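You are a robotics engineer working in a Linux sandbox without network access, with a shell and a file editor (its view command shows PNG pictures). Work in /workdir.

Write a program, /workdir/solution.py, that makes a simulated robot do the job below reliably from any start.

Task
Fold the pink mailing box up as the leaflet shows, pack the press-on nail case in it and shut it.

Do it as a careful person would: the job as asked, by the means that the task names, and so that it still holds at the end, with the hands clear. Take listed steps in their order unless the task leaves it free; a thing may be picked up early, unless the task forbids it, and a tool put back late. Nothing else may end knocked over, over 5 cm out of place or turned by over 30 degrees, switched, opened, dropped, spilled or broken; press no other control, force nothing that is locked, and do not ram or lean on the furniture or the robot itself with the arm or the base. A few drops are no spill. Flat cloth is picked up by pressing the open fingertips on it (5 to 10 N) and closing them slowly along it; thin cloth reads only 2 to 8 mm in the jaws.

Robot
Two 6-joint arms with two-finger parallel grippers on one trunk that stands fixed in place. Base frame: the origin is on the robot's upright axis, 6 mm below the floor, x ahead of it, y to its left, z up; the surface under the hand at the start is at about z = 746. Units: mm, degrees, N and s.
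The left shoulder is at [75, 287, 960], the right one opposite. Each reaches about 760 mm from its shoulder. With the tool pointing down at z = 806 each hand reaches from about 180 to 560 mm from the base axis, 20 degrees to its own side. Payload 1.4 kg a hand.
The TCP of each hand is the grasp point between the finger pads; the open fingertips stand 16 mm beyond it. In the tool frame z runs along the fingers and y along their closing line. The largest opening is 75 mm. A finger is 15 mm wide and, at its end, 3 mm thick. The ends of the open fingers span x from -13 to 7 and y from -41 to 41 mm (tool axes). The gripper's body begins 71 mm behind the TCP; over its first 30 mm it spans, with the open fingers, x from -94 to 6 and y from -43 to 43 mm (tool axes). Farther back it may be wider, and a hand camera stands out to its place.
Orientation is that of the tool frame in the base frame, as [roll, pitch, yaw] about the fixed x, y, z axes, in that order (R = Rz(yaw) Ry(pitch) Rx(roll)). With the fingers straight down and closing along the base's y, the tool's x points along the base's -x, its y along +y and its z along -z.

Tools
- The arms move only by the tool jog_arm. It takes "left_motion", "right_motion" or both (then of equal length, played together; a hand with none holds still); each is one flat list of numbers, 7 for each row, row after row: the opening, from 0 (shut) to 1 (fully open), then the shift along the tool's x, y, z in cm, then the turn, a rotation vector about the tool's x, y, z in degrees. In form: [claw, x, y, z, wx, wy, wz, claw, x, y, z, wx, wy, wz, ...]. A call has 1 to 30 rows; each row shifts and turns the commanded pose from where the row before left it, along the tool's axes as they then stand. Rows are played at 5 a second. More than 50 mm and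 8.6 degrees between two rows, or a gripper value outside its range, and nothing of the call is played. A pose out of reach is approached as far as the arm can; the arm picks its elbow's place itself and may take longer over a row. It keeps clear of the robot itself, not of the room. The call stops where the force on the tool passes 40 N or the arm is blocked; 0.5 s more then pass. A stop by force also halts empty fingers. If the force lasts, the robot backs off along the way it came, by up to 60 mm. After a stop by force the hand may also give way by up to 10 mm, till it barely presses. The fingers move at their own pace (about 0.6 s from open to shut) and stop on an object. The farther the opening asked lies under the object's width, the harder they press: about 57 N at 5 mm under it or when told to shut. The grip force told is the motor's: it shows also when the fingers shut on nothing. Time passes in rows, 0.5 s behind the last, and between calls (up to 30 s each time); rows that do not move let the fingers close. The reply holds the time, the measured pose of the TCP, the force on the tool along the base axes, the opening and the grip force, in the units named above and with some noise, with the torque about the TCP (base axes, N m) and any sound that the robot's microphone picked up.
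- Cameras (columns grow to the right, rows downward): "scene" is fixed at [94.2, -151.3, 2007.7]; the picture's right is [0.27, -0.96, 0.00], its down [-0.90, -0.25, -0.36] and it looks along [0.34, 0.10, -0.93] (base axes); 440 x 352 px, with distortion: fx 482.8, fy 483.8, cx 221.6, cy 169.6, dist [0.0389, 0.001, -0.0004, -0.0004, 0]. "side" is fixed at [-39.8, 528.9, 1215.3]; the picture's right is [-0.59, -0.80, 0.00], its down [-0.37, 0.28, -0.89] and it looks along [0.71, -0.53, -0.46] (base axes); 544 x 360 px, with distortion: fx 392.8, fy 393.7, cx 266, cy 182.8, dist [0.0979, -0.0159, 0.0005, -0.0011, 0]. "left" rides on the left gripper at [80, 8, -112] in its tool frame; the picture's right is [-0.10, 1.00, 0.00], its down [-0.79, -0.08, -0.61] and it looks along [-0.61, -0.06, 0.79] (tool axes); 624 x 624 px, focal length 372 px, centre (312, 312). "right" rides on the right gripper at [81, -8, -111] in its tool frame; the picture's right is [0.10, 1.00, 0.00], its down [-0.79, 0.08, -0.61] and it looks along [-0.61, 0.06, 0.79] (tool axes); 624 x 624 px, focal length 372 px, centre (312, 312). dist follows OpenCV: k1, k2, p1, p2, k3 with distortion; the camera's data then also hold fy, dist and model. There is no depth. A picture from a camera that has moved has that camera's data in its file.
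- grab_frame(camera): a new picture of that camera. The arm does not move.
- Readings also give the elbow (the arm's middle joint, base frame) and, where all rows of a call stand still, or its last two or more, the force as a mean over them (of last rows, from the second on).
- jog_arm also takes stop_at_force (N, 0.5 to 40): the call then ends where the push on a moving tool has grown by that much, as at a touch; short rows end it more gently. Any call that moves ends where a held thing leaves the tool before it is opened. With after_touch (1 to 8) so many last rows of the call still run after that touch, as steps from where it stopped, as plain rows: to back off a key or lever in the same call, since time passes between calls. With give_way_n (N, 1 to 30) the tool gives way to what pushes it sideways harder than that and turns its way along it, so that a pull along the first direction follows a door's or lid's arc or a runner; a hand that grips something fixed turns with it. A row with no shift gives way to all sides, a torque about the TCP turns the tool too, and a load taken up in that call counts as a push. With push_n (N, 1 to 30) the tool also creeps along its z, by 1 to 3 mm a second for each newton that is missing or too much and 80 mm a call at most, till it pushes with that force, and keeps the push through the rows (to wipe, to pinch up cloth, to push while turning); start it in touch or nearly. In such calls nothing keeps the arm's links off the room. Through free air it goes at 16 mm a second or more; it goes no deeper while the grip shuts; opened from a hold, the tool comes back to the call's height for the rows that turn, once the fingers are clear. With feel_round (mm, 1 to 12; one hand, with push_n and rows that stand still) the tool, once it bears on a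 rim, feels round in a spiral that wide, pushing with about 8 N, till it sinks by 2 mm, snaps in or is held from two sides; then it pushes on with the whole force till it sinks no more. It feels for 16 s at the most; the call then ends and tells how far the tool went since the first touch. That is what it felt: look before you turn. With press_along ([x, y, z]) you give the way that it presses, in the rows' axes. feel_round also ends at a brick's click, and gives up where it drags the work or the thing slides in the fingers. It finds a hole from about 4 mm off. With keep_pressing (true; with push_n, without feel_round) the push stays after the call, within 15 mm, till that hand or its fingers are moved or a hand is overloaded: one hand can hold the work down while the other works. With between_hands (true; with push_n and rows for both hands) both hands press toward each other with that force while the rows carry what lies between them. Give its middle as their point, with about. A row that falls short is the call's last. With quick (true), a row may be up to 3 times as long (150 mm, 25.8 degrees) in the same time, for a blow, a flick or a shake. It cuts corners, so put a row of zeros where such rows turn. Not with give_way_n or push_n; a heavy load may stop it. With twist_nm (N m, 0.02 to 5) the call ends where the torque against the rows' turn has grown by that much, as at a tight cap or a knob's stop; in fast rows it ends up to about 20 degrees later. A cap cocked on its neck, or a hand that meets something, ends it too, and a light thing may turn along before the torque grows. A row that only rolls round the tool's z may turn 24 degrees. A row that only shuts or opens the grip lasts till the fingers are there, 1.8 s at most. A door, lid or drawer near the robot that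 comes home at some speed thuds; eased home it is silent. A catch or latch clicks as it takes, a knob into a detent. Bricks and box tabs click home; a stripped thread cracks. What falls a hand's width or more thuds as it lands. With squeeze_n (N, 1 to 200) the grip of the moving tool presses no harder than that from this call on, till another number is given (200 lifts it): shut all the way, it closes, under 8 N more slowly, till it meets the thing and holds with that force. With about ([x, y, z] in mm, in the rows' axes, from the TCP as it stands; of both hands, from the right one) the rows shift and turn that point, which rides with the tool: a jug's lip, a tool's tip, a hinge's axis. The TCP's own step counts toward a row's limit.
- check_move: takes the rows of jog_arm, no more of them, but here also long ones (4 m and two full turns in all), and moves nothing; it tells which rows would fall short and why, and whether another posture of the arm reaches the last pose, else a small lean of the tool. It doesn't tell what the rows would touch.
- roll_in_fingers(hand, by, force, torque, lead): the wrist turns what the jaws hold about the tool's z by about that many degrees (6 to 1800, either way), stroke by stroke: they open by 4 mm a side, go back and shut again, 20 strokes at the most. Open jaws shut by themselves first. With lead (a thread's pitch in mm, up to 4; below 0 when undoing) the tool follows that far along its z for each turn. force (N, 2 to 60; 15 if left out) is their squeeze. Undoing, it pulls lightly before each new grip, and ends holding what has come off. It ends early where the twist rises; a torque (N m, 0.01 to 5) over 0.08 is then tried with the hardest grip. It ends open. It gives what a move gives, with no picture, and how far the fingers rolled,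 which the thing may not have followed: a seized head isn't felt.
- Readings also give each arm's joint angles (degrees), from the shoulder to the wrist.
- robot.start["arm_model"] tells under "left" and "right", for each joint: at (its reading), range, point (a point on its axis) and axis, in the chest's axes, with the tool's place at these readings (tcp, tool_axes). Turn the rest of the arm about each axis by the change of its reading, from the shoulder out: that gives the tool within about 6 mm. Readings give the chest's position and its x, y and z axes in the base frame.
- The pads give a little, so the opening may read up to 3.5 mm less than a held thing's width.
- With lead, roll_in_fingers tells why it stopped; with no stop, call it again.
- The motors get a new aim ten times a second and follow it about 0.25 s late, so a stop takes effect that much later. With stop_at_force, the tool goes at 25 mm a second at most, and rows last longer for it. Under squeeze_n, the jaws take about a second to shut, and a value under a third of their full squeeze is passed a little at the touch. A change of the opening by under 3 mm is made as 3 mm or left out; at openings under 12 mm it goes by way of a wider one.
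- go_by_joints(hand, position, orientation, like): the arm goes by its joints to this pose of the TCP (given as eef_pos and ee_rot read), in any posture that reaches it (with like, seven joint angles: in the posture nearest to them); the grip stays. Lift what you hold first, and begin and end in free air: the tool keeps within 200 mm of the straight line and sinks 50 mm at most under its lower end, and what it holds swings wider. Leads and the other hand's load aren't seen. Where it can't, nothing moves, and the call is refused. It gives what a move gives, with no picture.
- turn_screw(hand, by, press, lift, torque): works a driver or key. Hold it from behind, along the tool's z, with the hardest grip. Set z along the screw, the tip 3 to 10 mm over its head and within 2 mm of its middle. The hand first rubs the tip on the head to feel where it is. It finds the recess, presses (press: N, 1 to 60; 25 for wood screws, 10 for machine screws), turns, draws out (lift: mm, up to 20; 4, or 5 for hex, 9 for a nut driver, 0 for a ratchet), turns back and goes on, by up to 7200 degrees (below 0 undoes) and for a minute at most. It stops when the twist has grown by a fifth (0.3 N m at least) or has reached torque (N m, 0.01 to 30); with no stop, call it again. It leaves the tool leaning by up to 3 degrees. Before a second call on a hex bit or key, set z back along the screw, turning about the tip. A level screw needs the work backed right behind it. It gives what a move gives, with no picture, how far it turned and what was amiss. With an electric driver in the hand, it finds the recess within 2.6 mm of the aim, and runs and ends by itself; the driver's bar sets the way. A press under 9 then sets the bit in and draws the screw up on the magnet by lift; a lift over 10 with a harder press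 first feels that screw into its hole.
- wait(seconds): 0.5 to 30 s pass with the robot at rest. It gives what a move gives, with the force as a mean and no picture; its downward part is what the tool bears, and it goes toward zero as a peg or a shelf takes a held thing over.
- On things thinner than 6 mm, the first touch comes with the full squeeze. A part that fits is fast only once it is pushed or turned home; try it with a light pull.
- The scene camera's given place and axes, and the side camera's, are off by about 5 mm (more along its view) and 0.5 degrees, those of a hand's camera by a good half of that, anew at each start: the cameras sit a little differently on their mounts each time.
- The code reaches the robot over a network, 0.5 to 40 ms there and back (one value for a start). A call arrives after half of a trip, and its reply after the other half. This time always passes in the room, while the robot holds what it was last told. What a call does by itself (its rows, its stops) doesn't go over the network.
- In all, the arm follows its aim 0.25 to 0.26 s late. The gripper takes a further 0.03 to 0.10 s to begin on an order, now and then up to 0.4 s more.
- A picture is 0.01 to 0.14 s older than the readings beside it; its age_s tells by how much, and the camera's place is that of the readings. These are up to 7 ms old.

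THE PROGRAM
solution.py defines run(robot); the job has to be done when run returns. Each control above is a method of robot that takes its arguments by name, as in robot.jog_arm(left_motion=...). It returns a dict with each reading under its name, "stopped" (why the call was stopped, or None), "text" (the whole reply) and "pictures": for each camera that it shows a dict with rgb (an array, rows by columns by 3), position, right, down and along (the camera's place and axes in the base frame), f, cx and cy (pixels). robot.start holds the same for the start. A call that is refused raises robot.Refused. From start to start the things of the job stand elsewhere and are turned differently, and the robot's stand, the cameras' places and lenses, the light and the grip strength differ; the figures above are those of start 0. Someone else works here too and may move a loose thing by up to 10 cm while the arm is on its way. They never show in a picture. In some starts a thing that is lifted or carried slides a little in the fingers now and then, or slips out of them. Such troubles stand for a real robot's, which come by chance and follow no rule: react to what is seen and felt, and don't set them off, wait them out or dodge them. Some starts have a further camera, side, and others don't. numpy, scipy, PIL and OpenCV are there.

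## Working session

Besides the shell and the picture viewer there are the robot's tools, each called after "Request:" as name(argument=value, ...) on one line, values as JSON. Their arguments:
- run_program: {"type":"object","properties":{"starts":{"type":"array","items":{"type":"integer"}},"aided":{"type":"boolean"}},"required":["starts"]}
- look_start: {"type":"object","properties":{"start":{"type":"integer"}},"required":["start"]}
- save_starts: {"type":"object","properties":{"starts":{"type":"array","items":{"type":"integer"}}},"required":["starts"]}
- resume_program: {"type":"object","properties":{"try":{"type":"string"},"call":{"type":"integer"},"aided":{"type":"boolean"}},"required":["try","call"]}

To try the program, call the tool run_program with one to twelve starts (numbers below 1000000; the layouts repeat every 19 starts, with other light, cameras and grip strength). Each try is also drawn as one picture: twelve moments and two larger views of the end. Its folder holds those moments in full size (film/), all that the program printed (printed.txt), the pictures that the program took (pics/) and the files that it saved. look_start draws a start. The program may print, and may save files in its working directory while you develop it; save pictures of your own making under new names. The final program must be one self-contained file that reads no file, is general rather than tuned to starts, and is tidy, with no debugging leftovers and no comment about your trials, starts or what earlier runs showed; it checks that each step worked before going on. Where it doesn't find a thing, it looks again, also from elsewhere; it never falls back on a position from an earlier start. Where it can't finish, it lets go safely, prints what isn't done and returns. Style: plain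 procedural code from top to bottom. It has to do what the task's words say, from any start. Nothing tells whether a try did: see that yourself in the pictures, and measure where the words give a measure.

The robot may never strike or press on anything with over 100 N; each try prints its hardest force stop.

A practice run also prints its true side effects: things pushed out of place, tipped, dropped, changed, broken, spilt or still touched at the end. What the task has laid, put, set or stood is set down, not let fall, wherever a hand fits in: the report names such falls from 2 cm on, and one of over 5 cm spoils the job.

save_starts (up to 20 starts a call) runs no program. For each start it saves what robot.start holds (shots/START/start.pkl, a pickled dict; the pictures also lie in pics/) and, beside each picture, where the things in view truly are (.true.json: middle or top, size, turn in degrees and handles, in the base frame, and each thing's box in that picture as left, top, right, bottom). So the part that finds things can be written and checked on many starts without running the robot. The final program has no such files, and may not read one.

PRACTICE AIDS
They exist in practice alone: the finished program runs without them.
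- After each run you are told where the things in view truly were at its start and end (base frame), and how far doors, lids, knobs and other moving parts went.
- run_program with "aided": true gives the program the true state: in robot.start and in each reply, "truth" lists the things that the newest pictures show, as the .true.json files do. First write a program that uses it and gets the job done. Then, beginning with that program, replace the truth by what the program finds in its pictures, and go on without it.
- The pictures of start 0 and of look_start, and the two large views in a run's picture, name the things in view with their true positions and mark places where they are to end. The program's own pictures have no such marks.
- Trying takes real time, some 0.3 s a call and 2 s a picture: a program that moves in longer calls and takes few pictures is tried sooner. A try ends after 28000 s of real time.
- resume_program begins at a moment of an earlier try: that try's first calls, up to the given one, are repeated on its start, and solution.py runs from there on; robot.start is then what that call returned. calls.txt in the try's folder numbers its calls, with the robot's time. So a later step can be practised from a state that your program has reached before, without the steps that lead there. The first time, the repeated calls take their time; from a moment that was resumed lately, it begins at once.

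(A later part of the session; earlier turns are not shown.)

Request:
run_program(starts=[95,96,97,98,99,100,101,102,103])

```text
start 95: the program ran to its end; ended at 1022 s after 508 calls; force stops 0; side effects: none; picture: runs/110_start95/film.png
truly, at the start (base frame, mm): pink mailing box middle [484.0, 27.0, 748.0], turned 38.0 degrees; press-on nail case middle [670.0, -242.0, 757.0], turned -140.0 degrees; pink mailing box inside top [482.0, 29.0, 749.0], turned 38.0 degrees; teal towel middle [442.0, 613.0, 775.0], its own corners [[346.0, 699.0, 747.0], [460.0, 612.0, 747.0], [576.0, 610.0, 747.0], [386.0, 647.0, 811.0]], 17% lying open; pink mailing box lid flap middle [324.0, 229.0, 748.0], turned to 0.0 degrees (shut 90.0, open 0.0); pink mailing box right lid wing middle [449.0, 228.0, 748.0], turned to 0.0 degrees (shut 90.0, open 0.0); pink mailing box lid middle [374.0, 165.0, 748.0], turned to 0.0 degrees (shut 90.0, open 0.0); pink mailing box left lid wing middle [296.0, 107.0, 748.0], turned to 0.0 degrees (shut 90.0, open 0.0); pink mailing box right back ear middle [512.0, 165.0, 748.0], turned to 0.0 degrees (shut 90.0, open 0.0); pink mailing box back wall middle [427.0, 98.0, 748.0], turned to -0.0 degrees (shut 90.0, open 0.0)
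truly, at the end (base frame, mm): pink mailing box middle [435.0, -4.0, 748.0], turned 14.0 degrees; press-on nail case middle [426.0, -2.0, 760.0], turned -164.0 degrees; pink mailing box inside top [434.0, -2.0, 749.0], turned 14.0 degrees; pink mailing box left front ear middle [393.0, -82.0, 769.0], turned to 89.6 degrees (shut 90.0, open 0.0); pink mailing box wall top middle [450.0, -68.0, 791.0], turned to 90.6 degrees (shut 90.0, open 0.0); pink mailing box back wall middle [418.0, 64.0, 770.0], turned to 87.2 degrees (shut 90.0, open 0.0); pink mailing box left back ear middle [359.0, 45.0, 769.0], turned to 89.4 degrees (shut 90.0, open 0.0); pink mailing box front wall middle [451.0, -72.0, 770.0], turned to 89.3 degrees (shut 90.0, open 0.0); pink mailing box inner wall middle [449.0, -65.0, 770.0], turned to 88.5 degrees (shut 90.0, open 0.0); pink mailing box left side middle [351.0, -24.0, 770.0], turned to 90.9 degrees (shut 90.0, open 0.0); pink mailing box lid flap middle [448.0, -60.0, 770.0], turned to 85.0 degrees (shut 90.0, open 0.0); pink mailing box left lid wing middle [356.0, -18.0, 773.0], turned to 96.8 degrees (shut 90.0, open 0.0); pink mailing box right back ear middle [480.0, 75.0, 770.0], turned to 89.5 degrees (shut 90.0, open 0.0); pink mailing box lid middle [433.0, 3.0, 789.0], turned to 94.5 degrees (shut 90.0, open 0.0); pink mailing box right front ear middle [508.0, -54.0, 770.0], turned to 89.5 degrees (shut 90.0, open 0.0); teal towel middle [442.0, 613.0, 775.0], its own corners [[346.0, 699.0, 747.0], [460.0, 612.0, 747.0], [576.0, 610.0, 747.0], [386.0, 647.0, 811.0]], 17% lying open
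truly, parts that move: pink mailing box lid flap turns from 90 (shut) to 0 (open) degrees: 0 at the start, 0 to 128.4 on the way, 85 at the end; pink mailing box right lid wing turns from 90 (shut) to 0 (open) degrees: 0 at the start, 0 to 172 on the way, 90.5 at the end; pink mailing box lid turns from 90 (shut) to 0 (open) degrees: 0 at the start, -0.1 to 94.5 on the way, 94.5 at the end; pink mailing box left lid wing turns from 90 (shut) to 0 (open) degrees: 0 at the start, 0 to 172 on the way, 96.8 at the end; pink mailing box right back ear turns from 90 (shut) to 0 (open) degrees: 0 at the start, -5.1 to 172 on the way, 89.5 at the end; pink mailing box back wall turns from 90 (shut) to 0 (open) degrees: -0 at the start, -0.6 to 90.8 on the way, 87.2 at the end; pink mailing box left back ear turns from 90 (shut) to 0 (open) degrees: 0 at the start, -8.8 to 172 on the way, 89.4 at the end; pink mailing box right side turns from 90 (shut) to 0 (open) degrees: 0 at the start, 0 to 136.6 on the way, 89.5 at the end

start 96: the program ran to its end; ended at 1038 s after 494 calls; force stops 0; side effects: none; picture: runs/110_start96/film.png
truly, at the start (base frame, mm): pink mailing box middle [491.0, 52.0, 736.0], turned 46.0 degrees; press-on nail case middle [602.0, -168.0, 746.0], turned 167.0 degrees; pink mailing box inside top [490.0, 53.0, 738.0], turned 46.0 degrees; pink mailing box left lid wing middle [294.0, 105.0, 736.0], turned to 0.0 degrees (shut 90.0, open 0.0); pink mailing box lid middle [364.0, 174.0, 736.0], turned to 0.0 degrees (shut 90.0, open 0.0); pink mailing box left back ear middle [352.0, 36.0, 736.0], turned to 0.0 degrees (shut 90.0, open 0.0); pink mailing box lid flap middle [305.0, 230.0, 736.0], turned to 0.0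 degrees (shut 90.0, open 0.0); pink mailing box back wall middle [426.0, 115.0, 736.0], turned to -0.0 degrees (shut 90.0, open 0.0); pink mailing box right lid wing middle [430.0, 247.0, 736.0], turned to 0.0 degrees (shut 90.0, open 0.0); pink mailing box left side middle [417.0, -26.0, 736.0], turned to 0.0 degrees (shut 90.0, open 0.0); pink mailing box right back ear middle [501.0, 192.0, 736.0], turned to 0.0 degrees (shut 90.0, open 0.0); pink mailing box left front ear middle [484.0, -90.0, 736.0], turned to -0.0 degrees (shut 90.0, open 0.0); pink mailing box right side middle [566.0, 130.0, 736.0], turned to 0.0 degrees (shut 90.0, open 0.0); pink mailing box front wall middle [557.0, -11.0, 736.0], turned to -0.0 degrees (shut 90.0, open 0.0); pink mailing box wall top middle [575.0, -28.0, 736.0], turned to -0.0 degrees (shut 90.0, open 0.0); pink mailing box inner wall middle [593.0, -45.0, 736.0], turned to 0.0 degrees (shut 90.0, open 0.0)
truly, at the end (base frame, mm): pink mailing box middle [432.0, -22.0, 736.0], turned 15.0 degrees; press-on nail case middle [429.0, -18.0, 749.0], turned -165.0 degrees; pink mailing box inside top [432.0, -20.0, 738.0], turned 15.0 degrees; pink mailing box left front ear middle [392.0, -101.0, 758.0], turned to 89.5 degrees (shut 90.0, open 0.0); pink mailing box wall top middle [449.0, -86.0, 779.0], turned to 91.2 degrees (shut 90.0, open 0.0); pink mailing box front wall middle [450.0, -89.0, 758.0], turned to 89.3 degrees (shut 90.0, open 0.0); pink mailing box left side middle [349.0, -44.0, 758.0], turned to 89.5 degrees (shut 90.0, open 0.0); pink mailing box inner wall middle [448.0, -82.0, 758.0], turned to 87.8 degrees (shut 90.0, open 0.0); pink mailing box left lid wing middle [354.0, -38.0, 761.0],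 turned to 97.3 degrees (shut 90.0, open 0.0); pink mailing box lid flap middle [447.0, -77.0, 759.0], turned to 85.2 degrees (shut 90.0, open 0.0); pink mailing box back wall middle [414.0, 46.0, 758.0], turned to 87.2 degrees (shut 90.0, open 0.0); pink mailing box left back ear middle [355.0, 26.0, 758.0], turned to 89.3 degrees (shut 90.0, open 0.0); pink mailing box right back ear middle [476.0, 58.0, 758.0], turned to 89.5 degrees (shut 90.0, open 0.0); pink mailing box lid middle [431.0, -15.0, 777.0], turned to 94.4 degrees (shut 90.0, open 0.0); pink mailing box right front ear middle [507.0, -70.0, 758.0], turned to 89.5 degrees (shut 90.0, open 0.0); pink mailing box right lid wing middle [509.0, 4.0, 761.0], turned to 95.2 degrees (shut 90.0, open 0.0)
truly, parts that move: pink mailing box left lid wing turns from 90 (shut) to 0 (open) degrees: 0 at the start, 0 to 172 on the way, 97.3 at the end; pink mailing box lid turns from 90 (shut) to 0 (open) degrees: 0 at the start, -0.1 to 94.4 on the way, 94.4 at the end; pink mailing box left back ear turns from 90 (shut) to 0 (open) degrees: 0 at the start, -9.5 to 172 on the way, 89.3 at the end; pink mailing box lid flap turns from 90 (shut) to 0 (open) degrees: 0 at the start, 0 to 137.1 on the way, 85.2 at the end; pink mailing box back wall turns from 90 (shut) to 0 (open) degrees: -0 at the start, -0.7 to 90.8 on the way, 87.2 at the end; pink mailing box right lid wing turns from 90 (shut) to 0 (open) degrees: 0 at the start, 0 to 172 on the way, 95.2 at the end; pink mailing box left side turns from 90 (shut) to 0 (open) degrees: 0 at the start, 0 to 138.7 on the way, 89.5 at the end; pink mailing box right back ear turns from 90 (shut) to 0 (open) degrees: 0 at the start, -6.4 to 172 on the way, 89.5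 at the end

start 97: the program ran to its end; ended at 999 s after 477 calls; force stops 0; side effects: none; picture: runs/110_start97/film.png
truly, at the start (base frame, mm): pink mailing box middle [470.0, 251.0, 740.0], turned 53.0 degrees; press-on nail case middle [680.0, -36.0, 750.0], turned -99.0 degrees; pink mailing box inside top [469.0, 252.0, 742.0], turned 53.0 degrees; pink mailing box back wall middle [397.0, 305.0, 740.0], turned to -0.0 degrees (shut 90.0, open 0.0); pink mailing box lid middle [329.0, 357.0, 740.0], turned to 0.0 degrees (shut 90.0, open 0.0); pink mailing box left back ear middle [333.0, 219.0, 740.0], turned to 0.0 degrees (shut 90.0, open 0.0); pink mailing box left lid wing middle [268.0, 280.0, 740.0], turned to 0.0 degrees (shut 90.0, open 0.0); pink mailing box right back ear middle [462.0, 391.0, 740.0], turned to 0.0 degrees (shut 90.0, open 0.0); pink mailing box right lid wing middle [385.0, 437.0, 740.0], turned to 0.0 degrees (shut 90.0, open 0.0); pink mailing box lid flap middle [264.0, 405.0, 740.0], turned to 0.0 degrees (shut 90.0, open 0.0); pink mailing box left side middle [405.0, 164.0, 740.0], turned to 0.0 degrees (shut 90.0, open 0.0); pink mailing box right side middle [535.0, 337.0, 740.0], turned to 0.0 degrees (shut 90.0, open 0.0); pink mailing box front wall middle [543.0, 196.0, 740.0], turned to -0.0 degrees (shut 90.0, open 0.0); pink mailing box left front ear middle [479.0, 109.0, 740.0], turned to -0.0 degrees (shut 90.0, open 0.0); pink mailing box wall top middle [562.0, 182.0, 740.0], turned to -0.0 degrees (shut 90.0, open 0.0); pink mailing box right front ear middle [609.0, 282.0, 740.0], turned to -0.0 degrees (shut 90.0, open 0.0)
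truly, at the end (base frame, mm): pink mailing box middle [428.0, 6.0, 740.0], turned 10.0 degrees; press-on nail case middle [420.0, 11.0, 753.0], turned -168.0 degrees; pink mailing box inside top [427.0, 7.0, 742.0], turned 10.0 degrees; pink mailing box left front ear middle [381.0, -70.0, 762.0], turned to 89.5 degrees (shut 90.0, open 0.0); pink mailing box left back ear middle [355.0, 60.0, 762.0], turned to 89.3 degrees (shut 90.0, open 0.0); pink mailing box wall top middle [439.0, -59.0, 784.0], turned to 90.2 degrees (shut 90.0, open 0.0); pink mailing box back wall middle [415.0, 75.0, 762.0], turned to 87.3 degrees (shut 90.0, open 0.0); pink mailing box front wall middle [440.0, -63.0, 762.0], turned to 89.3 degrees (shut 90.0, open 0.0); pink mailing box inner wall middle [439.0, -56.0, 762.0], turned to 88.9 degrees (shut 90.0, open 0.0); pink mailing box lid flap middle [438.0, -51.0, 761.0], turned to 84.3 degrees (shut 90.0, open 0.0); pink mailing box right back ear middle [477.0, 82.0, 762.0], turned to 89.3 degrees (shut 90.0, open 0.0); pink mailing box left side middle [342.0, -10.0, 762.0], turned to 89.7 degrees (shut 90.0, open 0.0); pink mailing box left lid wing middle [348.0, -4.0, 765.0], turned to 97.0 degrees (shut 90.0, open 0.0); pink mailing box lid middle [426.0, 13.0, 781.0], turned to 95.2 degrees (shut 90.0, open 0.0); pink mailing box right front ear middle [498.0, -49.0, 762.0], turned to 89.5 degrees (shut 90.0, open 0.0); leaflet middle [640.0, 480.0, 872.0], turned -51.0 degrees
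truly, parts that move: pink mailing box back wall turns from 90 (shut) to 0 (open) degrees: -0 at the start, -0.6 to 90.7 on the way, 87.3 at the end; pink mailing box lid turns from 90 (shut) to 0 (open) degrees: 0 at the start, 0 to 95.3 on the way, 95.2 at the end; pink mailing box left back ear turns from 90 (shut) to 0 (open) degrees: 0 at the start, -16 to 172 on the way, 89.3 at the end; pink mailing box left lid wing turns from 90 (shut) to 0 (open) degrees: 0 at the start, 0 to 172 on the way, 97 at the end; pink mailing box right back ear turns from 90 (shut) to 0 (open) degrees: 0 at the start, -8.6 to 172 on the way, 89.3 at the end; pink mailing box right lid wing turns from 90 (shut) to 0 (open) degrees: 0 at the start, 0 to 172 on the way, 90.6 at the end; pink mailing box lid flap turns from 90 (shut) to 0 (open) degrees: 0 at the start, 0 to 134.1 on the way, 84.3 at the end; pink mailing box left side turns from 90 (shut) to 0 (open) degrees: 0 at the start, 0 to 143.4 on the way, 89.7 at the end

start 98: the program ran to its end; ended at 945 s after 460 calls; force stops 0; side effects: none; picture: runs/110_start98/film.png
truly, at the start (base frame, mm): pink mailing box middle [477.0, 88.0, 735.0], turned 48.0 degrees; press-on nail case middle [662.0, -75.0, 745.0], turned 174.0 degrees; pink mailing box inside top [476.0, 89.0, 737.0], turned 48.0 degrees; pink mailing box lid middle [347.0, 207.0, 735.0], turned to 0.0 degrees (shut 90.0, open 0.0); pink mailing box back wall middle [410.0, 149.0, 735.0], turned to -0.0 degrees (shut 90.0, open 0.0); pink mailing box left lid wing middle [279.0, 136.0, 735.0], turned to 0.0 degrees (shut 90.0, open 0.0); pink mailing box left back ear middle [338.0, 69.0, 735.0], turned to 0.0 degrees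 (shut 90.0, open 0.0); pink mailing box lid flap middle [287.0, 262.0, 735.0], turned to 0.0 degrees (shut 90.0, open 0.0); pink mailing box right lid wing middle [411.0, 281.0, 735.0], turned to 0.0 degrees (shut 90.0, open 0.0); pink mailing box right back ear middle [483.0, 229.0, 735.0], turned to 0.0 degrees (shut 90.0, open 0.0); pink mailing box left side middle [404.0, 8.0, 735.0], turned to 0.0 degrees (shut 90.0, open 0.0); pink mailing box right side middle [550.0, 168.0, 735.0], turned to 0.0 degrees (shut 90.0, open 0.0); pink mailing box left front ear middle [473.0, -54.0, 735.0], turned to -0.0 degrees (shut 90.0, open 0.0); pink mailing box front wall middle [544.0, 27.0, 735.0], turned to -0.0 degrees (shut 90.0, open 0.0); leaflet middle [535.0, 415.0, 867.0], turned -31.0 degrees; pink mailing box wall top middle [563.0, 10.0, 735.0], turned to -0.0 degrees (shut 90.0, open 0.0)
truly, at the end (base frame, mm): pink mailing box middle [421.0, -46.0, 735.0], turned 18.0 degrees; press-on nail case middle [416.0, -42.0, 748.0], turned -161.0 degrees; pink mailing box inside top [421.0, -44.0, 737.0], turned 18.0 degrees; leaflet middle [535.0, 415.0, 867.0], turned -31.0 degrees; pink mailing box left front ear middle [385.0, -127.0, 757.0], turned to 89.5 degrees (shut 90.0, open 0.0); pink mailing box wall top middle [442.0, -108.0, 779.0], turned to 87.8 degrees (shut 90.0, open 0.0); pink mailing box left side middle [339.0, -73.0, 757.0], turned to 89.2 degrees (shut 90.0, open 0.0); pink mailing box left lid wing middle [344.0, -67.0, 762.0], turned to 97.9 degrees (shut 90.0, open 0.0); pink mailing box front wall middle [443.0, -111.0, 757.0], turned to 89.3 degrees (shut 90.0, open 0.0); pink mailing box lid flap middle [440.0, -100.0, 760.0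], turned to 86.2 degrees (shut 90.0, open 0.0); pink mailing box inner wall middle [441.0, -105.0, 758.0], turned to 91.3 degrees (shut 90.0, open 0.0); pink mailing box lid middle [419.0, -39.0, 778.0], turned to 93.3 degrees (shut 90.0, open 0.0); pink mailing box right front ear middle [499.0, -89.0, 757.0], turned to 89.5 degrees (shut 90.0, open 0.0); pink mailing box back wall middle [399.0, 21.0, 757.0], turned to 87.1 degrees (shut 90.0, open 0.0); pink mailing box left back ear middle [341.0, -3.0, 757.0], turned to 89.3 degrees (shut 90.0, open 0.0); pink mailing box right back ear middle [460.0, 37.0, 757.0], turned to 89.3 degrees (shut 90.0, open 0.0)
truly, parts that move: pink mailing box lid turns from 90 (shut) to 0 (open) degrees: 0 at the start, 0 to 93.3 on the way, 93.3 at the end; pink mailing box back wall turns from 90 (shut) to 0 (open) degrees: -0 at the start, -0.5 to 90.8 on the way, 87.1 at the end; pink mailing box left lid wing turns from 90 (shut) to 0 (open) degrees: 0 at the start, 0 to 172 on the way, 97.9 at the end; pink mailing box left back ear turns from 90 (shut) to 0 (open) degrees: 0 at the start, -10.9 to 172 on the way, 89.3 at the end; pink mailing box lid flap turns from 90 (shut) to 0 (open) degrees: 0 at the start, 0 to 138 on the way, 86.2 at the end; pink mailing box right lid wing turns from 90 (shut) to 0 (open) degrees: 0 at the start, 0 to 172 on the way, 97.2 at the end; pink mailing box right back ear turns from 90 (shut) to 0 (open) degrees: 0 at the start, -3.2 to 172 on the way, 89.3 at the end; pink mailing box left side turns from 90 (shut) to 0 (open) degrees: 0 at the start, 0 to 139.7 on the way, 89.2 at the end

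start 99: the program ran to its end; ended at 1031 s after 492 calls; force stops 0; side effects: none; picture: runs/110_start99/film.png
truly, at the start (base frame, mm): pink mailing box middle [437.0, 188.0, 737.0], turned 89.0 degrees; press-on nail case middle [662.0, 37.0, 746.0], turned -99.0 degrees; pink mailing box inside top [435.0, 188.0, 738.0], turned 89.0 degrees; pink mailing box right lid wing middle [259.0, 289.0, 737.0], turned to 0.0 degrees (shut 90.0, open 0.0); pink mailing box right back ear middle [348.0, 297.0, 737.0], turned to 0.0 degrees (shut 90.0, open 0.0); pink mailing box lid middle [260.0, 191.0, 737.0], turned to -0.0 degrees (shut 90.0, open 0.0); pink mailing box back wall middle [346.0, 190.0, 737.0], turned to -0.0 degrees (shut 90.0, open 0.0); pink mailing box lid flap middle [179.0, 192.0, 737.0], turned to 0.0 degrees (shut 90.0, open 0.0); pink mailing box right side middle [438.0, 296.0, 737.0], turned to 0.0 degrees (shut 90.0, open 0.0); pink mailing box left lid wing middle [256.0, 93.0, 737.0], turned to 0.0 degrees (shut 90.0, open 0.0); pink mailing box left back ear middle [345.0, 82.0, 737.0], turned to 0.0 degrees (shut 90.0, open 0.0); pink mailing box left side middle [435.0, 80.0, 737.0], turned to 0.0 degrees (shut 90.0, open 0.0); pink mailing box right front ear middle [531.0, 295.0, 737.0], turned to -0.0 degrees (shut 90.0, open 0.0); pink mailing box front wall middle [528.0, 187.0, 737.0], turned to -0.0 degrees (shut 90.0, open 0.0); pink mailing box wall top middle [552.0, 186.0, 737.0], turned to -0.0 degrees (shut 90.0, open 0.0); pink mailing box inner wall middle [577.0, 186.0, 737.0], turned to 0.0 degrees (shut 90.0, open 0.0)
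truly, at the end (base frame, mm): pink mailing box middle [430.0, 26.0, 737.0], turned 11.0 degrees; press-on nail case middle [429.0, 31.0, 749.0], turned -168.0 degrees; pink mailing box inside top [429.0, 28.0, 738.0], turned 11.0 degrees; pink mailing box left back ear middle [356.0, 78.0, 758.0], turned to 89.4 degrees (shut 90.0, open 0.0); pink mailing box back wall middle [416.0, 95.0, 758.0], turned to 87.2 degrees (shut 90.0, open 0.0); pink mailing box left front ear middle [385.0, -50.0, 758.0], turned to 89.6 degrees (shut 90.0, open 0.0); pink mailing box right back ear middle [478.0, 103.0, 758.0], turned to 89.3 degrees (shut 90.0, open 0.0); pink mailing box wall top middle [443.0, -39.0, 780.0], turned to 90.9 degrees (shut 90.0, open 0.0); pink mailing box lid middle [428.0, 33.0, 779.0], turned to 93.8 degrees (shut 90.0, open 0.0); pink mailing box left lid wing middle [351.0, 15.0, 763.0], turned to 98.1 degrees (shut 90.0, open 0.0); pink mailing box front wall middle [443.0, -42.0, 758.0], turned to 89.3 degrees (shut 90.0, open 0.0); pink mailing box left side middle [345.0, 9.0, 758.0], turned to 91.2 degrees (shut 90.0, open 0.0); pink mailing box inner wall middle [442.0, -35.0, 759.0], turned to 88.1 degrees (shut 90.0, open 0.0); pink mailing box lid flap middle [441.0, -31.0, 760.0], turned to 85.7 degrees (shut 90.0, open 0.0); leaflet middle [608.0, 502.0, 868.0], turned -45.0 degrees; pink mailing box right lid wing middle [507.0, 46.0, 763.0], turned to 96.3 degrees (shut 90.0, open 0.0)
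truly, parts that move: pink mailing box right lid wing turns from 90 (shut) to 0 (open) degrees: 0 at the start, 0 to 172 on the way, 96.3 at the end; pink mailing box right back ear turns from 90 (shut) to 0 (open) degrees: 0 at the start, -7.7 to 172 on the way, 89.3 at the end; pink mailing box lid turns from 90 (shut) to 0 (open) degrees: -0 at the start, -0.2 to 94.1 on the way, 93.8 at the end; pink mailing box back wall turns from 90 (shut) to 0 (open) degrees: -0 at the start, -0.6 to 90.7 on the way, 87.2 at the end; pink mailing box lid flap turns from 90 (shut) to 0 (open) degrees: 0 at the start, 0 to 144.7 on the way, 85.7 at the end; pink mailing box right side turns from 90 (shut) to 0 (open) degrees: 0 at the start, 0 to 137.8 on the way, 89.6 at the end; pink mailing box left lid wing turns from 90 (shut) to 0 (open) degrees: 0 at the start, 0 to 172 on the way, 98.1 at the end; pink mailing box left back ear turns from 90 (shut) to 0 (open) degrees: 0 at the start, -10.7 to 172 on the way, 89.4 at the end

start 100: the program ran to its end; ended at 1052 s after 502 calls; force stops 0; side effects: none; picture: runs/110_start100/film.png
truly, at the start (base frame, mm): pink mailing box middle [499.0, -32.0, 750.0], turned 17.0 degrees; press-on nail case middle [598.0, -318.0, 759.0], turned 46.0 degrees; pink mailing box inside top [499.0, -31.0, 751.0], turned 17.0 degrees; pink mailing box left lid wing middle [353.0, 111.0, 750.0], turned to 0.0 degrees (shut 90.0, open 0.0); pink mailing box left back ear middle [370.0, 23.0, 750.0], turned to 0.0 degrees (shut 90.0, open 0.0); pink mailing box lid middle [448.0, 136.0, 750.0], turned to 0.0 degrees (shut 90.0, open 0.0); pink mailing box left front ear middle [423.0, -152.0, 750.0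], turned to -0.0 degrees (shut 90.0, open 0.0); pink mailing box back wall middle [473.0, 55.0, 750.0], turned to -0.0 degrees (shut 90.0, open 0.0); pink mailing box lid flap middle [424.0, 214.0, 750.0], turned to 0.0 degrees (shut 90.0, open 0.0); pink mailing box left side middle [396.0, -64.0, 750.0], turned to 0.0 degrees (shut 90.0, open 0.0); pink mailing box right lid wing middle [541.0, 168.0, 750.0], turned to 0.0 degrees (shut 90.0, open 0.0); pink mailing box inner wall middle [540.0, -166.0, 750.0], turned to 0.0 degrees (shut 90.0, open 0.0); pink mailing box wall top middle [533.0, -143.0, 750.0], turned to -0.0 degrees (shut 90.0, open 0.0); pink mailing box front wall middle [525.0, -119.0, 750.0], turned to -0.0 degrees (shut 90.0, open 0.0); pink mailing box right back ear middle [576.0, 85.0, 750.0], turned to 0.0 degrees (shut 90.0, open 0.0); pink mailing box right side middle [603.0, -1.0, 750.0], turned to 0.0 degrees (shut 90.0, open 0.0)
truly, at the end (base frame, mm): pink mailing box middle [429.0, -21.0, 750.0], turned 11.0 degrees; press-on nail case middle [425.0, -19.0, 762.0], turned 12.0 degrees; pink mailing box inside top [429.0, -20.0, 751.0], turned 11.0 degrees; pink mailing box left front ear middle [384.0, -98.0, 771.0], turned to 89.5 degrees (shut 90.0, open 0.0); pink mailing box wall top middle [442.0, -86.0, 793.0], turned to 91.4 degrees (shut 90.0, open 0.0); pink mailing box front wall middle [443.0, -89.0, 771.0], turned to 89.3 degrees (shut 90.0, open 0.0); pink mailing box inner wall middle [442.0, -82.0, 771.0], turned to 87.7 degrees (shut 90.0, open 0.0); pink mailing box lid flap middle [441.0, -78.0, 772.0], turned to 85.3 degrees (shut 90.0, open 0.0); pink mailing box left side middle [344.0, -39.0, 771.0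], turned to 89.5 degrees (shut 90.0, open 0.0); pink mailing box left lid wing middle [350.0, -33.0, 775.0], turned to 97.7 degrees (shut 90.0, open 0.0); pink mailing box left back ear middle [355.0, 31.0, 771.0], turned to 89.3 degrees (shut 90.0, open 0.0); pink mailing box back wall middle [415.0, 47.0, 771.0], turned to 87.2 degrees (shut 90.0, open 0.0); pink mailing box right back ear middle [477.0, 56.0, 771.0], turned to 89.3 degrees (shut 90.0, open 0.0); pink mailing box lid middle [428.0, -15.0, 791.0], turned to 94.2 degrees (shut 90.0, open 0.0); pink mailing box right front ear middle [501.0, -74.0, 771.0], turned to 89.5 degrees (shut 90.0, open 0.0); pink mailing box right lid wing middle [507.0, -1.0, 775.0], turned to 96.5 degrees (shut 90.0, open 0.0)
truly, parts that move: pink mailing box left lid wing turns from 90 (shut) to 0 (open) degrees: 0 at the start, 0 to 172 on the way, 97.7 at the end; pink mailing box left back ear turns from 90 (shut) to 0 (open) degrees: 0 at the start, -9.9 to 172 on the way, 89.3 at the end; pink mailing box lid turns from 90 (shut) to 0 (open) degrees: 0 at the start, -0.1 to 94.2 on the way, 94.2 at the end; pink mailing box left front ear turns from 90 (shut) to 0 (open) degrees: -0 at the start, -9.9 to 172 on the way, 89.5 at the end; pink mailing box back wall turns from 90 (shut) to 0 (open) degrees: -0 at the start, -0.6 to 90.7 on the way, 87.2 at the end; pink mailing box lid flap turns from 90 (shut) to 0 (open) degrees: 0 at the start, 0 to 134.5 on the way, 85.3 at the end; pink mailing box left side turns from 90 (shut) to 0 (open) degrees: 0 at the start, 0 to 139 on the way, 89.5 at the end; pink mailing box right lid wing turns from 90 (shut) to 0 (open) degrees: 0 at the start, 0 to 172 on the way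, 96.5 at the end

start 101: the program ran to its end; ended at 1011 s after 483 calls; force stops 0; side effects: none; picture: runs/110_start101/film.png
truly, at the start (base frame, mm): pink mailing box middle [379.0, 116.0, 739.0], turned -142.0 degrees; press-on nail case middle [594.0, -145.0, 748.0], turned -158.0 degrees; pink mailing box inside top [380.0, 114.0, 740.0], turned -142.0 degrees; pink mailing box front wall middle [323.0, 187.0, 739.0], turned to -0.0 degrees (shut 90.0, open 0.0); pink mailing box wall top middle [307.0, 206.0, 739.0], turned to -0.0 degrees (shut 90.0, open 0.0); pink mailing box inner wall middle [292.0, 225.0, 739.0], turned to 0.0 degrees (shut 90.0, open 0.0); pink mailing box left front ear middle [406.0, 255.0, 739.0], turned to -0.0 degrees (shut 90.0, open 0.0); pink mailing box left side middle [464.0, 183.0, 739.0], turned to 0.0 degrees (shut 90.0, open 0.0); pink mailing box right front ear middle [237.0, 121.0, 739.0], turned to -0.0 degrees (shut 90.0, open 0.0); pink mailing box right side middle [294.0, 48.0, 739.0], turned to 0.0 degrees (shut 90.0, open 0.0); pink mailing box back wall middle [435.0, 44.0, 739.0], turned to -0.0 degrees (shut 90.0, open 0.0); pink mailing box left back ear middle [520.0, 112.0, 739.0], turned to 0.0 degrees (shut 90.0, open 0.0); leaflet middle [526.0, 402.0, 870.0], turned -35.0 degrees; pink mailing box right back ear middle [350.0, -22.0, 739.0], turned to 0.0 degrees (shut 90.0, open 0.0); pink mailing box lid middle [488.0, -23.0, 739.0], turned to 0.0 degrees (shut 90.0, open 0.0); pink mailing box left lid wing middle [567.0, 36.0, 739.0], turned to 0.0 degrees (shut 90.0, open 0.0)
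truly, at the end (base frame, mm): pink mailing box middle [423.0, -40.0, 739.0], turned 15.0 degrees; press-on nail case middle [420.0, -37.0, 751.0], turned -165.0 degrees; pink mailing box inside top [423.0, -38.0, 740.0], turned 15.0 degrees; leaflet middle [526.0, 402.0, 870.0], turned -35.0 degrees; pink mailing box left front ear middle [382.0, -119.0, 761.0], turned to 89.5 degrees (shut 90.0, open 0.0); pink mailing box wall top middle [440.0, -104.0, 782.0], turned to 90.8 degrees (shut 90.0, open 0.0); pink mailing box front wall middle [441.0, -107.0, 760.0], turned to 89.3 degrees (shut 90.0, open 0.0); pink mailing box left side middle [340.0, -62.0, 760.0], turned to 89.4 degrees (shut 90.0, open 0.0); pink mailing box inner wall middle [439.0, -100.0, 761.0], turned to 88.3 degrees (shut 90.0, open 0.0); pink mailing box lid flap middle [438.0, -96.0, 762.0], turned to 85.4 degrees (shut 90.0, open 0.0); pink mailing box left lid wing middle [345.0, -56.0, 764.0], turned to 97.4 degrees (shut 90.0, open 0.0); pink mailing box lid middle [422.0, -33.0, 780.0], turned to 94.1 degrees (shut 90.0, open 0.0); pink mailing box back wall middle [406.0, 28.0, 760.0], turned to 87.2 degrees (shut 90.0, open 0.0); pink mailing box right front ear middle [498.0, -89.0, 760.0], turned to 89.5 degrees (shut 90.0, open 0.0); pink mailing box left back ear middle [347.0, 8.0, 760.0], turned to 89.3 degrees (shut 90.0, open 0.0); pink mailing box right back ear middle [467.0, 39.0, 760.0], turned to 89.3 degrees (shut 90.0, open 0.0)
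truly, parts that move: pink mailing box front wall turns from 90 (shut) to 0 (open) degrees: -0 at the start, -0.2 to 91.8 on the way, 89.3 at the end; pink mailing box wall top turns from 90 (shut) to 0 (open) degrees: -0 at the start, -0.3 to 94.3 on the way, 90.8 at the end; pink mailing box inner wall turns from 90 (shut) to 0 (open) degrees: 0 at the start, -0.1 to 127.8 on the way, 88.3 at the end; pink mailing box left front ear turns from 90 (shut) to 0 (open) degrees: -0 at the start, -10.8 to 172 on the way, 89.5 at the end; pink mailing box left side turns from 90 (shut) to 0 (open) degrees: 0 at the start, 0 to 139.8 on the way, 89.4 at the end; pink mailing box right front ear turns from 90 (shut) to 0 (open) degrees: -0 at the start, -6.5 to 172 on the way, 89.5 at the end; pink mailing box right side turns from 90 (shut) to 0 (open) degrees: 0 at the start, 0 to 137.3 on the way, 89.5 at the end; pink mailing box back wall turns from 90 (shut) to 0 (open) degrees: -0 at the start, -0.5 to 90.7 on the way, 87.2 at the end

start 102: the program ran to its end; ended at 1100 s after 519 calls; force stops 0; side effects: none; picture: runs/110_start102/film.png
truly, at the start (base frame, mm): pink mailing box middle [517.0, 9.0, 734.0], turned 48.0 degrees; press-on nail case middle [643.0, -288.0, 744.0], turned -94.0 degrees; pink mailing box inside top [515.0, 11.0, 736.0], turned 48.0 degrees; pink mailing box left lid wing middle [318.0, 56.0, 734.0], turned to 0.0 degrees (shut 90.0, open 0.0); pink mailing box lid middle [386.0, 127.0, 734.0], turned to 0.0 degrees (shut 90.0, open 0.0); pink mailing box lid flap middle [325.0, 182.0, 734.0], turned to 0.0 degrees (shut 90.0, open 0.0); pink mailing box left back ear middle [377.0, -10.0, 734.0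], turned to 0.0 degrees (shut 90.0, open 0.0); pink mailing box back wall middle [449.0, 70.0, 734.0], turned to -0.0 degrees (shut 90.0, open 0.0); pink mailing box right lid wing middle [449.0, 202.0, 734.0], turned to 0.0 degrees (shut 90.0, open 0.0); pink mailing box left side middle [444.0, -71.0, 734.0], turned to 0.0 degrees (shut 90.0, open 0.0); pink mailing box right back ear middle [522.0, 150.0, 734.0], turned to 0.0 degrees (shut 90.0, open 0.0); pink mailing box right side middle [589.0, 90.0, 734.0], turned to 0.0 degrees (shut 90.0, open 0.0); pink mailing box left front ear middle [513.0, -133.0, 734.0], turned to -0.0 degrees (shut 90.0, open 0.0); pink mailing box front wall middle [584.0, -51.0, 734.0], turned to -0.0 degrees (shut 90.0, open 0.0); pink mailing box wall top middle [602.0, -68.0, 734.0], turned to -0.0 degrees (shut 90.0, open 0.0); pink mailing box right front ear middle [658.0, 28.0, 734.0], turned to -0.0 degrees (shut 90.0, open 0.0)
truly, at the end (base frame, mm): pink mailing box middle [437.0, -24.0, 734.0], turned 17.0 degrees; press-on nail case middle [432.0, -18.0, 747.0], turned 17.0 degrees; pink mailing box inside top [436.0, -22.0, 736.0], turned 17.0 degrees; pink mailing box left front ear middle [399.0, -104.0, 756.0], turned to 89.5 degrees (shut 90.0, open 0.0); pink mailing box wall top middle [456.0, -87.0, 777.0], turned to 91.3 degrees (shut 90.0, open 0.0); pink mailing box left side middle [354.0, -49.0, 756.0], turned to 89.7 degrees (shut 90.0, open 0.0); pink mailing box left lid wing middle [359.0, -43.0, 761.0], turned to 98.0 degrees (shut 90.0, open 0.0); pink mailing box front wall middle [457.0, -90.0, 756.0], turned to 89.3 degrees (shut 90.0, open 0.0); pink mailing box inner wall middle [455.0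, -83.0, 756.0], turned to 87.7 degrees (shut 90.0, open 0.0); pink mailing box lid flap middle [454.0, -79.0, 758.0], turned to 85.8 degrees (shut 90.0, open 0.0); pink mailing box back wall middle [416.0, 43.0, 756.0], turned to 87.2 degrees (shut 90.0, open 0.0); pink mailing box left back ear middle [358.0, 21.0, 756.0], turned to 89.3 degrees (shut 90.0, open 0.0); pink mailing box lid middle [434.0, -17.0, 777.0], turned to 93.7 degrees (shut 90.0, open 0.0); pink mailing box right back ear middle [476.0, 58.0, 756.0], turned to 89.4 degrees (shut 90.0, open 0.0); pink mailing box right front ear middle [513.0, -69.0, 756.0], turned to 89.5 degrees (shut 90.0, open 0.0); pink mailing box right lid wing middle [512.0, 4.0, 760.0], turned to 95.5 degrees (shut 90.0, open 0.0)
truly, parts that move: pink mailing box left lid wing turns from 90 (shut) to 0 (open) degrees: 0 at the start, 0 to 172 on the way, 98 at the end; pink mailing box lid turns from 90 (shut) to 0 (open) degrees: 0 at the start, 0 to 93.7 on the way, 93.7 at the end; pink mailing box lid flap turns from 90 (shut) to 0 (open) degrees: 0 at the start, 0 to 133.9 on the way, 85.8 at the end; pink mailing box left back ear turns from 90 (shut) to 0 (open) degrees: 0 at the start, -26.8 to 172 on the way, 89.3 at the end; pink mailing box back wall turns from 90 (shut) to 0 (open) degrees: -0 at the start, -0.6 to 90.8 on the way, 87.2 at the end; pink mailing box right lid wing turns from 90 (shut) to 0 (open) degrees: 0 at the start, 0 to 172 on the way, 95.5 at the end; pink mailing box left side turns from 90 (shut) to 0 (open) degrees: 0 at the start, 0 to 147.7 on the way, 89.7 at the end; pink mailing box right back ear turns from 90 (shut) to 0 (open) degrees: 0 at the start, -21.8 to 172 on the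 way, 89.4 at the end
Trouble with packing the case: right hand, stopped in row 12 (right hand): the held thing left the tool; the commanded pose is now the measured one

start 103: the program ran to its end; ended at 1012 s after 497 calls; force stops 0; side effects: none; picture: runs/110_start103/film.png
truly, at the start (base frame, mm): pink mailing box middle [404.0, 152.0, 746.0], turned 61.0 degrees; press-on nail case middle [563.0, -46.0, 756.0], turned -124.0 degrees; pink mailing box inside top [403.0, 153.0, 748.0], turned 61.0 degrees; pink mailing box right back ear middle [377.0, 290.0, 746.0], turned to 0.0 degrees (shut 90.0, open 0.0); pink mailing box right lid wing middle [295.0, 324.0, 746.0], turned to 0.0 degrees (shut 90.0, open 0.0); pink mailing box right side middle [456.0, 247.0, 746.0], turned to 0.0 degrees (shut 90.0, open 0.0); pink mailing box back wall middle [324.0, 196.0, 746.0], turned to -0.0 degrees (shut 90.0, open 0.0); pink mailing box lid middle [250.0, 237.0, 746.0], turned to 0.0 degrees (shut 90.0, open 0.0); leaflet middle [586.0, 396.0, 878.0], turned -52.0 degrees; pink mailing box right front ear middle [537.0, 202.0, 746.0], turned to -0.0 degrees (shut 90.0, open 0.0); pink mailing box lid flap middle [179.0, 276.0, 746.0], turned to 0.0 degrees (shut 90.0, open 0.0); pink mailing box left back ear middle [273.0, 101.0, 746.0], turned to 0.0 degrees (shut 90.0, open 0.0); pink mailing box front wall middle [484.0, 108.0, 746.0], turned to -0.0 degrees (shut 90.0, open 0.0); pink mailing box left lid wing middle [200.0, 152.0, 746.0], turned to 0.0 degrees (shut 90.0, open 0.0); pink mailing box left side middle [352.0, 57.0, 746.0], turned to 0.0 degrees (shut 90.0, open 0.0); pink mailing box wall top middle [505.0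, 96.0, 746.0], turned to -0.0 degrees (shut 90.0, open 0.0)
truly, at the end (base frame, mm): pink mailing box middle [420.0, -11.0, 746.0], turned 14.0 degrees; press-on nail case middle [420.0, -10.0, 759.0], turned -165.0 degrees; pink mailing box inside top [420.0, -9.0, 748.0], turned 14.0 degrees; pink mailing box left front ear middle [378.0, -89.0, 768.0], turned to 89.5 degrees (shut 90.0, open 0.0); pink mailing box wall top middle [436.0, -75.0, 789.0], turned to 90.0 degrees (shut 90.0, open 0.0); leaflet middle [586.0, 396.0, 878.0], turned -52.0 degrees; pink mailing box front wall middle [437.0, -78.0, 768.0], turned to 89.3 degrees (shut 90.0, open 0.0); pink mailing box back wall middle [404.0, 57.0, 768.0], turned to 87.2 degrees (shut 90.0, open 0.0); pink mailing box left back ear middle [344.0, 39.0, 768.0], turned to 89.3 degrees (shut 90.0, open 0.0); pink mailing box inner wall middle [435.0, -71.0, 768.0], turned to 89.0 degrees (shut 90.0, open 0.0); pink mailing box lid flap middle [434.0, -67.0, 770.0], turned to 85.5 degrees (shut 90.0, open 0.0); pink mailing box left side middle [336.0, -31.0, 768.0], turned to 89.4 degrees (shut 90.0, open 0.0); pink mailing box left lid wing middle [342.0, -25.0, 772.0], turned to 97.5 degrees (shut 90.0, open 0.0); pink mailing box right back ear middle [465.0, 68.0, 768.0], turned to 89.4 degrees (shut 90.0, open 0.0); pink mailing box lid middle [419.0, -4.0, 788.0], turned to 94.0 degrees (shut 90.0, open 0.0); pink mailing box right front ear middle [494.0, -61.0, 768.0], turned to 89.5 degrees (shut 90.0, open 0.0)
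truly, parts that move: pink mailing box right back ear turns from 90 (shut) to 0 (open) degrees: 0 at the start, -12.9 to 172 on the way, 89.4 at the end; pink mailing box right lid wing turns from 90 (shut) to 0 (open) degrees: 0 at the start, 0 to 172 on the way, 92.4 at the end; pink mailing box right side turns from 90 (shut) to 0 (open) degrees: 0 at the start, 0 to 140.5 on the way, 89.6 at the end; pink mailing box back wall turns from 90 (shut) to 0 (open) degrees: -0 at the start, -0.6 to 90.7 on the way, 87.2 at the end; pink mailing box lid turns from 90 (shut) to 0 (open) degrees: 0 at the start, -0.1 to 94 on the way, 94 at the end; pink mailing box right front ear turns from 90 (shut) to 0 (open) degrees: -0 at the start, -12.8 to 172 on the way, 89.5 at the end; pink mailing box lid flap turns from 90 (shut) to 0 (open) degrees: 0 at the start, 0 to 127.3 on the way, 85.5 at the end; pink mailing box left back ear turns from 90 (shut) to 0 (open) degrees: 0 at the start, -11 to 172 on the way, 89.3 at the end
```

```bash
cd /workdir; cmp solution.py tmp/final_110.py && echo "solution.py is the final file"; ls -d runs/11*
```

```text
solution.py is the final file
runs/110_start100
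runs/110_start101
runs/110_start102
runs/110_start103
runs/110_start95
runs/110_start96
runs/110_start97
runs/110_start98
runs/110_start99
```

Request:
run_program(starts=[104,105,106,107,108,109,110,111,112,113])

```text
start 104: the program ran to its end; ended at 1549 s after 806 calls; force stops 0; side effects: none; picture: runs/111_start104/film.png
truly, at the start (base frame, mm): pink mailing box middle [426.0, -8.0, 732.0], turned 30.0 degrees; press-on nail case middle [610.0, -260.0, 741.0], turned 13.0 degrees; pink mailing box inside top [425.0, -6.0, 733.0], turned 30.0 degrees; pink mailing box left lid wing middle [251.0, 98.0, 732.0], turned to 0.0 degrees (shut 90.0, open 0.0); pink mailing box left back ear middle [287.0, 16.0, 732.0], turned to 0.0 degrees (shut 90.0, open 0.0); pink mailing box lid middle [337.0, 145.0, 732.0], turned to 0.0 degrees (shut 90.0, open 0.0); pink mailing box back wall middle [380.0, 71.0, 732.0], turned to -0.0 degrees (shut 90.0, open 0.0); pink mailing box left side middle [332.0, -62.0, 732.0], turned to 0.0 degrees (shut 90.0, open 0.0); pink mailing box left front ear middle [379.0, -142.0, 732.0], turned to -0.0 degrees (shut 90.0, open 0.0); pink mailing box lid flap middle [297.0, 215.0, 732.0], turned to 0.0 degrees (shut 90.0, open 0.0); pink mailing box right lid wing middle [421.0, 196.0, 732.0], turned to 0.0 degrees (shut 90.0, open 0.0); pink mailing box right back ear middle [474.0, 124.0, 732.0], turned to 0.0 degrees (shut 90.0, open 0.0); pink mailing box inner wall middle [496.0, -129.0, 732.0], turned to 0.0 degrees (shut 90.0, open 0.0); pink mailing box wall top middle [484.0, -108.0, 732.0], turned to -0.0 degrees (shut 90.0, open 0.0); pink mailing box front wall middle [471.0, -86.0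, 732.0], turned to -0.0 degrees (shut 90.0, open 0.0); pink mailing box right side middle [519.0, 47.0, 732.0], turned to 0.0 degrees (shut 90.0, open 0.0)
truly, at the end (base frame, mm): pink mailing box middle [417.0, -12.0, 732.0], turned 15.0 degrees; press-on nail case middle [407.0, 8.0, 744.0], turned 13.0 degrees; pink mailing box inside top [416.0, -10.0, 733.0], turned 15.0 degrees; pink mailing box left front ear middle [376.0, -91.0, 754.0], turned to 89.5 degrees (shut 90.0, open 0.0); pink mailing box wall top middle [433.0, -76.0, 775.0], turned to 79.9 degrees (shut 90.0, open 0.0); pink mailing box lid flap middle [431.0, -67.0, 769.0], turned to 89.7 degrees (shut 90.0, open 0.0); pink mailing box front wall middle [434.0, -79.0, 753.0], turned to 89.4 degrees (shut 90.0, open 0.0); pink mailing box back wall middle [399.0, 56.0, 753.0], turned to 86.6 degrees (shut 90.0, open 0.0); pink mailing box inner wall middle [432.0, -72.0, 755.0], turned to 99.0 degrees (shut 90.0, open 0.0); pink mailing box left lid wing middle [338.0, -29.0, 765.0], turned to 96.6 degrees (shut 90.0, open 0.0); pink mailing box left back ear middle [340.0, 36.0, 754.0], turned to 89.3 degrees (shut 90.0, open 0.0); pink mailing box left side middle [333.0, -34.0, 753.0], turned to 89.1 degrees (shut 90.0, open 0.0); pink mailing box right back ear middle [460.0, 68.0, 754.0], turned to 89.3 degrees (shut 90.0, open 0.0); pink mailing box lid middle [415.0, -4.0, 780.0], turned to 88.3 degrees (shut 90.0, open 0.0); teal towel middle [423.0, 582.0, 759.0], its own corners [[325.0, 667.0, 731.0], [441.0, 582.0, 731.0], [557.0, 582.0, 731.0], [366.0, 616.0, 795.0]], 17% lying open; pink mailing box right front ear middle [491.0, -60.0, 754.0], turned to 89.5 degrees (shut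 90.0, open 0.0)
truly, parts that move: pink mailing box left lid wing turns from 90 (shut) to 0 (open) degrees: 0 at the start, 0 to 172 on the way, 96.6 at the end; pink mailing box left back ear turns from 90 (shut) to 0 (open) degrees: 0 at the start, -8.3 to 172 on the way, 89.3 at the end; pink mailing box lid turns from 90 (shut) to 0 (open) degrees: 0 at the start, 0 to 92.9 on the way, 88.3 at the end; pink mailing box back wall turns from 90 (shut) to 0 (open) degrees: -0 at the start, -0.6 to 90.7 on the way, 86.6 at the end; pink mailing box left side turns from 90 (shut) to 0 (open) degrees: 0 at the start, 0 to 138 on the way, 89.1 at the end; pink mailing box left front ear turns from 90 (shut) to 0 (open) degrees: -0 at the start, -8.3 to 172 on the way, 89.5 at the end; pink mailing box lid flap turns from 90 (shut) to 0 (open) degrees: 0 at the start, 0 to 148.2 on the way, 89.7 at the end; pink mailing box right lid wing turns from 90 (shut) to 0 (open) degrees: 0 at the start, 0 to 172 on the way, 95.9 at the end
Trouble with shutting the lid: left hand, row 4 (row 4: the arm would meet the other arm; short by 25.0 mm and 5.0 degrees)
Trouble with shutting the lid: left hand, row 2 (row 2: the arm would meet the other arm; short by 23.0 mm and 4.0 degrees)
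Trouble with shutting the lid: left hand, row 3 (row 3: the arm would meet the other arm; short by 15.0 mm and 2.0 degrees)
Trouble with shutting the lid: the flap does not go in
Trouble with shutting the lid: the flap has slipped from the fingers
Trouble with shutting the lid: it does not look done
Not done: shutting the lid

start 105: the program ran to its end; ended at 1023 s after 488 calls; force stops 0; side effects: none; picture: runs/111_start105/film.png
truly, at the start (base frame, mm): pink mailing box middle [484.0, -33.0, 749.0], turned 30.0 degrees; press-on nail case middle [634.0, -296.0, 759.0], turned -87.0 degrees; pink mailing box inside top [483.0, -32.0, 751.0], turned 30.0 degrees; pink mailing box left lid wing middle [309.0, 72.0, 749.0], turned to 0.0 degrees (shut 90.0, open 0.0); pink mailing box lid middle [395.0, 119.0, 749.0], turned to 0.0 degrees (shut 90.0, open 0.0); pink mailing box lid flap middle [354.0, 189.0, 749.0], turned to 0.0 degrees (shut 90.0, open 0.0); pink mailing box left back ear middle [345.0, -10.0, 749.0], turned to 0.0 degrees (shut 90.0, open 0.0); pink mailing box back wall middle [438.0, 45.0, 749.0], turned to -0.0 degrees (shut 90.0, open 0.0); pink mailing box left front ear middle [437.0, -168.0, 749.0], turned to -0.0 degrees (shut 90.0, open 0.0); pink mailing box left side middle [390.0, -88.0, 749.0], turned to 0.0 degrees (shut 90.0, open 0.0); pink mailing box right lid wing middle [478.0, 171.0, 749.0], turned to 0.0 degrees (shut 90.0, open 0.0); pink mailing box right back ear middle [531.0, 99.0, 749.0], turned to 0.0 degrees (shut 90.0, open 0.0); pink mailing box front wall middle [530.0, -112.0, 749.0], turned to -0.0 degrees (shut 90.0, open 0.0); pink mailing box wall top middle [542.0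, -133.0, 749.0], turned to -0.0 degrees (shut 90.0, open 0.0); pink mailing box inner wall middle [555.0, -154.0, 749.0], turned to 0.0 degrees (shut 90.0, open 0.0); pink mailing box right side middle [577.0, 21.0, 749.0], turned to 0.0 degrees (shut 90.0, open 0.0)
truly, at the end (base frame, mm): pink mailing box middle [426.0, -15.0, 749.0], turned 14.0 degrees; press-on nail case middle [423.0, -7.0, 762.0], turned 17.0 degrees; pink mailing box inside top [426.0, -13.0, 751.0], turned 14.0 degrees; pink mailing box left front ear middle [385.0, -94.0, 771.0], turned to 89.5 degrees (shut 90.0, open 0.0); pink mailing box wall top middle [442.0, -79.0, 792.0], turned to 91.2 degrees (shut 90.0, open 0.0); pink mailing box front wall middle [443.0, -82.0, 771.0], turned to 89.3 degrees (shut 90.0, open 0.0); pink mailing box inner wall middle [441.0, -75.0, 771.0], turned to 87.8 degrees (shut 90.0, open 0.0); pink mailing box left side middle [342.0, -36.0, 771.0], turned to 89.5 degrees (shut 90.0, open 0.0); pink mailing box lid flap middle [440.0, -71.0, 770.0], turned to 84.8 degrees (shut 90.0, open 0.0); pink mailing box back wall middle [409.0, 53.0, 771.0], turned to 87.2 degrees (shut 90.0, open 0.0); pink mailing box left back ear middle [349.0, 33.0, 771.0], turned to 89.3 degrees (shut 90.0, open 0.0); pink mailing box left lid wing middle [347.0, -30.0, 774.0], turned to 97.8 degrees (shut 90.0, open 0.0); pink mailing box right back ear middle [470.0, 64.0, 771.0], turned to 89.3 degrees (shut 90.0, open 0.0); pink mailing box lid middle [424.0, -8.0, 790.0], turned to 94.8 degrees (shut 90.0, open 0.0); pink mailing box right front ear middle [500.0, -64.0, 771.0], turned to 89.5 degrees (shut 90.0, open 0.0); teal towel middle [537.0, 539.0, 776.0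], its own corners [[451.0, 636.0, 748.0], [554.0, 536.0, 748.0], [669.0, 521.0, 748.0], [484.0, 580.0, 812.0]], 17% lying open
truly, parts that move: pink mailing box left lid wing turns from 90 (shut) to 0 (open) degrees: 0 at the start, 0 to 172 on the way, 97.8 at the end; pink mailing box lid turns from 90 (shut) to 0 (open) degrees: 0 at the start, 0 to 94.8 on the way, 94.8 at the end; pink mailing box lid flap turns from 90 (shut) to 0 (open) degrees: 0 at the start, 0 to 140.2 on the way, 84.8 at the end; pink mailing box left back ear turns from 90 (shut) to 0 (open) degrees: 0 at the start, -14.9 to 172 on the way, 89.3 at the end; pink mailing box back wall turns from 90 (shut) to 0 (open) degrees: -0 at the start, -0.6 to 90.7 on the way, 87.2 at the end; pink mailing box left front ear turns from 90 (shut) to 0 (open) degrees: -0 at the start, -14.9 to 172 on the way, 89.5 at the end; pink mailing box left side turns from 90 (shut) to 0 (open) degrees: 0 at the start, 0 to 141.7 on the way, 89.5 at the end; pink mailing box right lid wing turns from 90 (shut) to 0 (open) degrees: 0 at the start, 0 to 172 on the way, 96.3 at the end

start 106: the program ran to its end; ended at 965 s after 406 calls; force stops 0; side effects: none; picture: runs/111_start106/film.png
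truly, at the start (base frame, mm): pink mailing box middle [525.0, 154.0, 745.0], turned 16.0 degrees; press-on nail case middle [633.0, -125.0, 754.0], turned -11.0 degrees; pink mailing box inside top [525.0, 155.0, 746.0], turned 16.0 degrees; pink mailing box left back ear middle [397.0, 211.0, 745.0], turned to 0.0 degrees (shut 90.0, open 0.0); pink mailing box left lid wing middle [382.0, 299.0, 745.0], turned to 0.0 degrees (shut 90.0, open 0.0); pink mailing box left side middle [421.0, 124.0, 745.0], turned to 0.0 degrees (shut 90.0, open 0.0); pink mailing box back wall middle [501.0, 241.0, 745.0], turned to -0.0 degrees (shut 90.0, open 0.0); pink mailing box left front ear middle [447.0, 35.0, 745.0], turned to -0.0 degrees (shut 90.0, open 0.0); pink mailing box lid middle [477.0, 323.0, 745.0], turned to 0.0 degrees (shut 90.0, open 0.0); pink mailing box lid flap middle [455.0, 401.0, 745.0], turned to 0.0 degrees (shut 90.0, open 0.0); pink mailing box front wall middle [550.0, 66.0, 745.0], turned to -0.0 degrees (shut 90.0, open 0.0); pink mailing box wall top middle [557.0, 42.0, 745.0], turned to -0.0 degrees (shut 90.0, open 0.0); pink mailing box inner wall middle [564.0, 19.0, 745.0], turned to 0.0 degrees (shut 90.0, open 0.0); pink mailing box right lid wing middle [571.0, 353.0, 745.0], turned to 0.0 degrees (shut 90.0, open 0.0); pink mailing box right back ear middle [605.0, 270.0, 745.0], turned to 0.0 degrees (shut 90.0, open 0.0); pink mailing box right side middle [629.0, 183.0, 745.0], turned to 0.0 degrees (shut 90.0, open 0.0)
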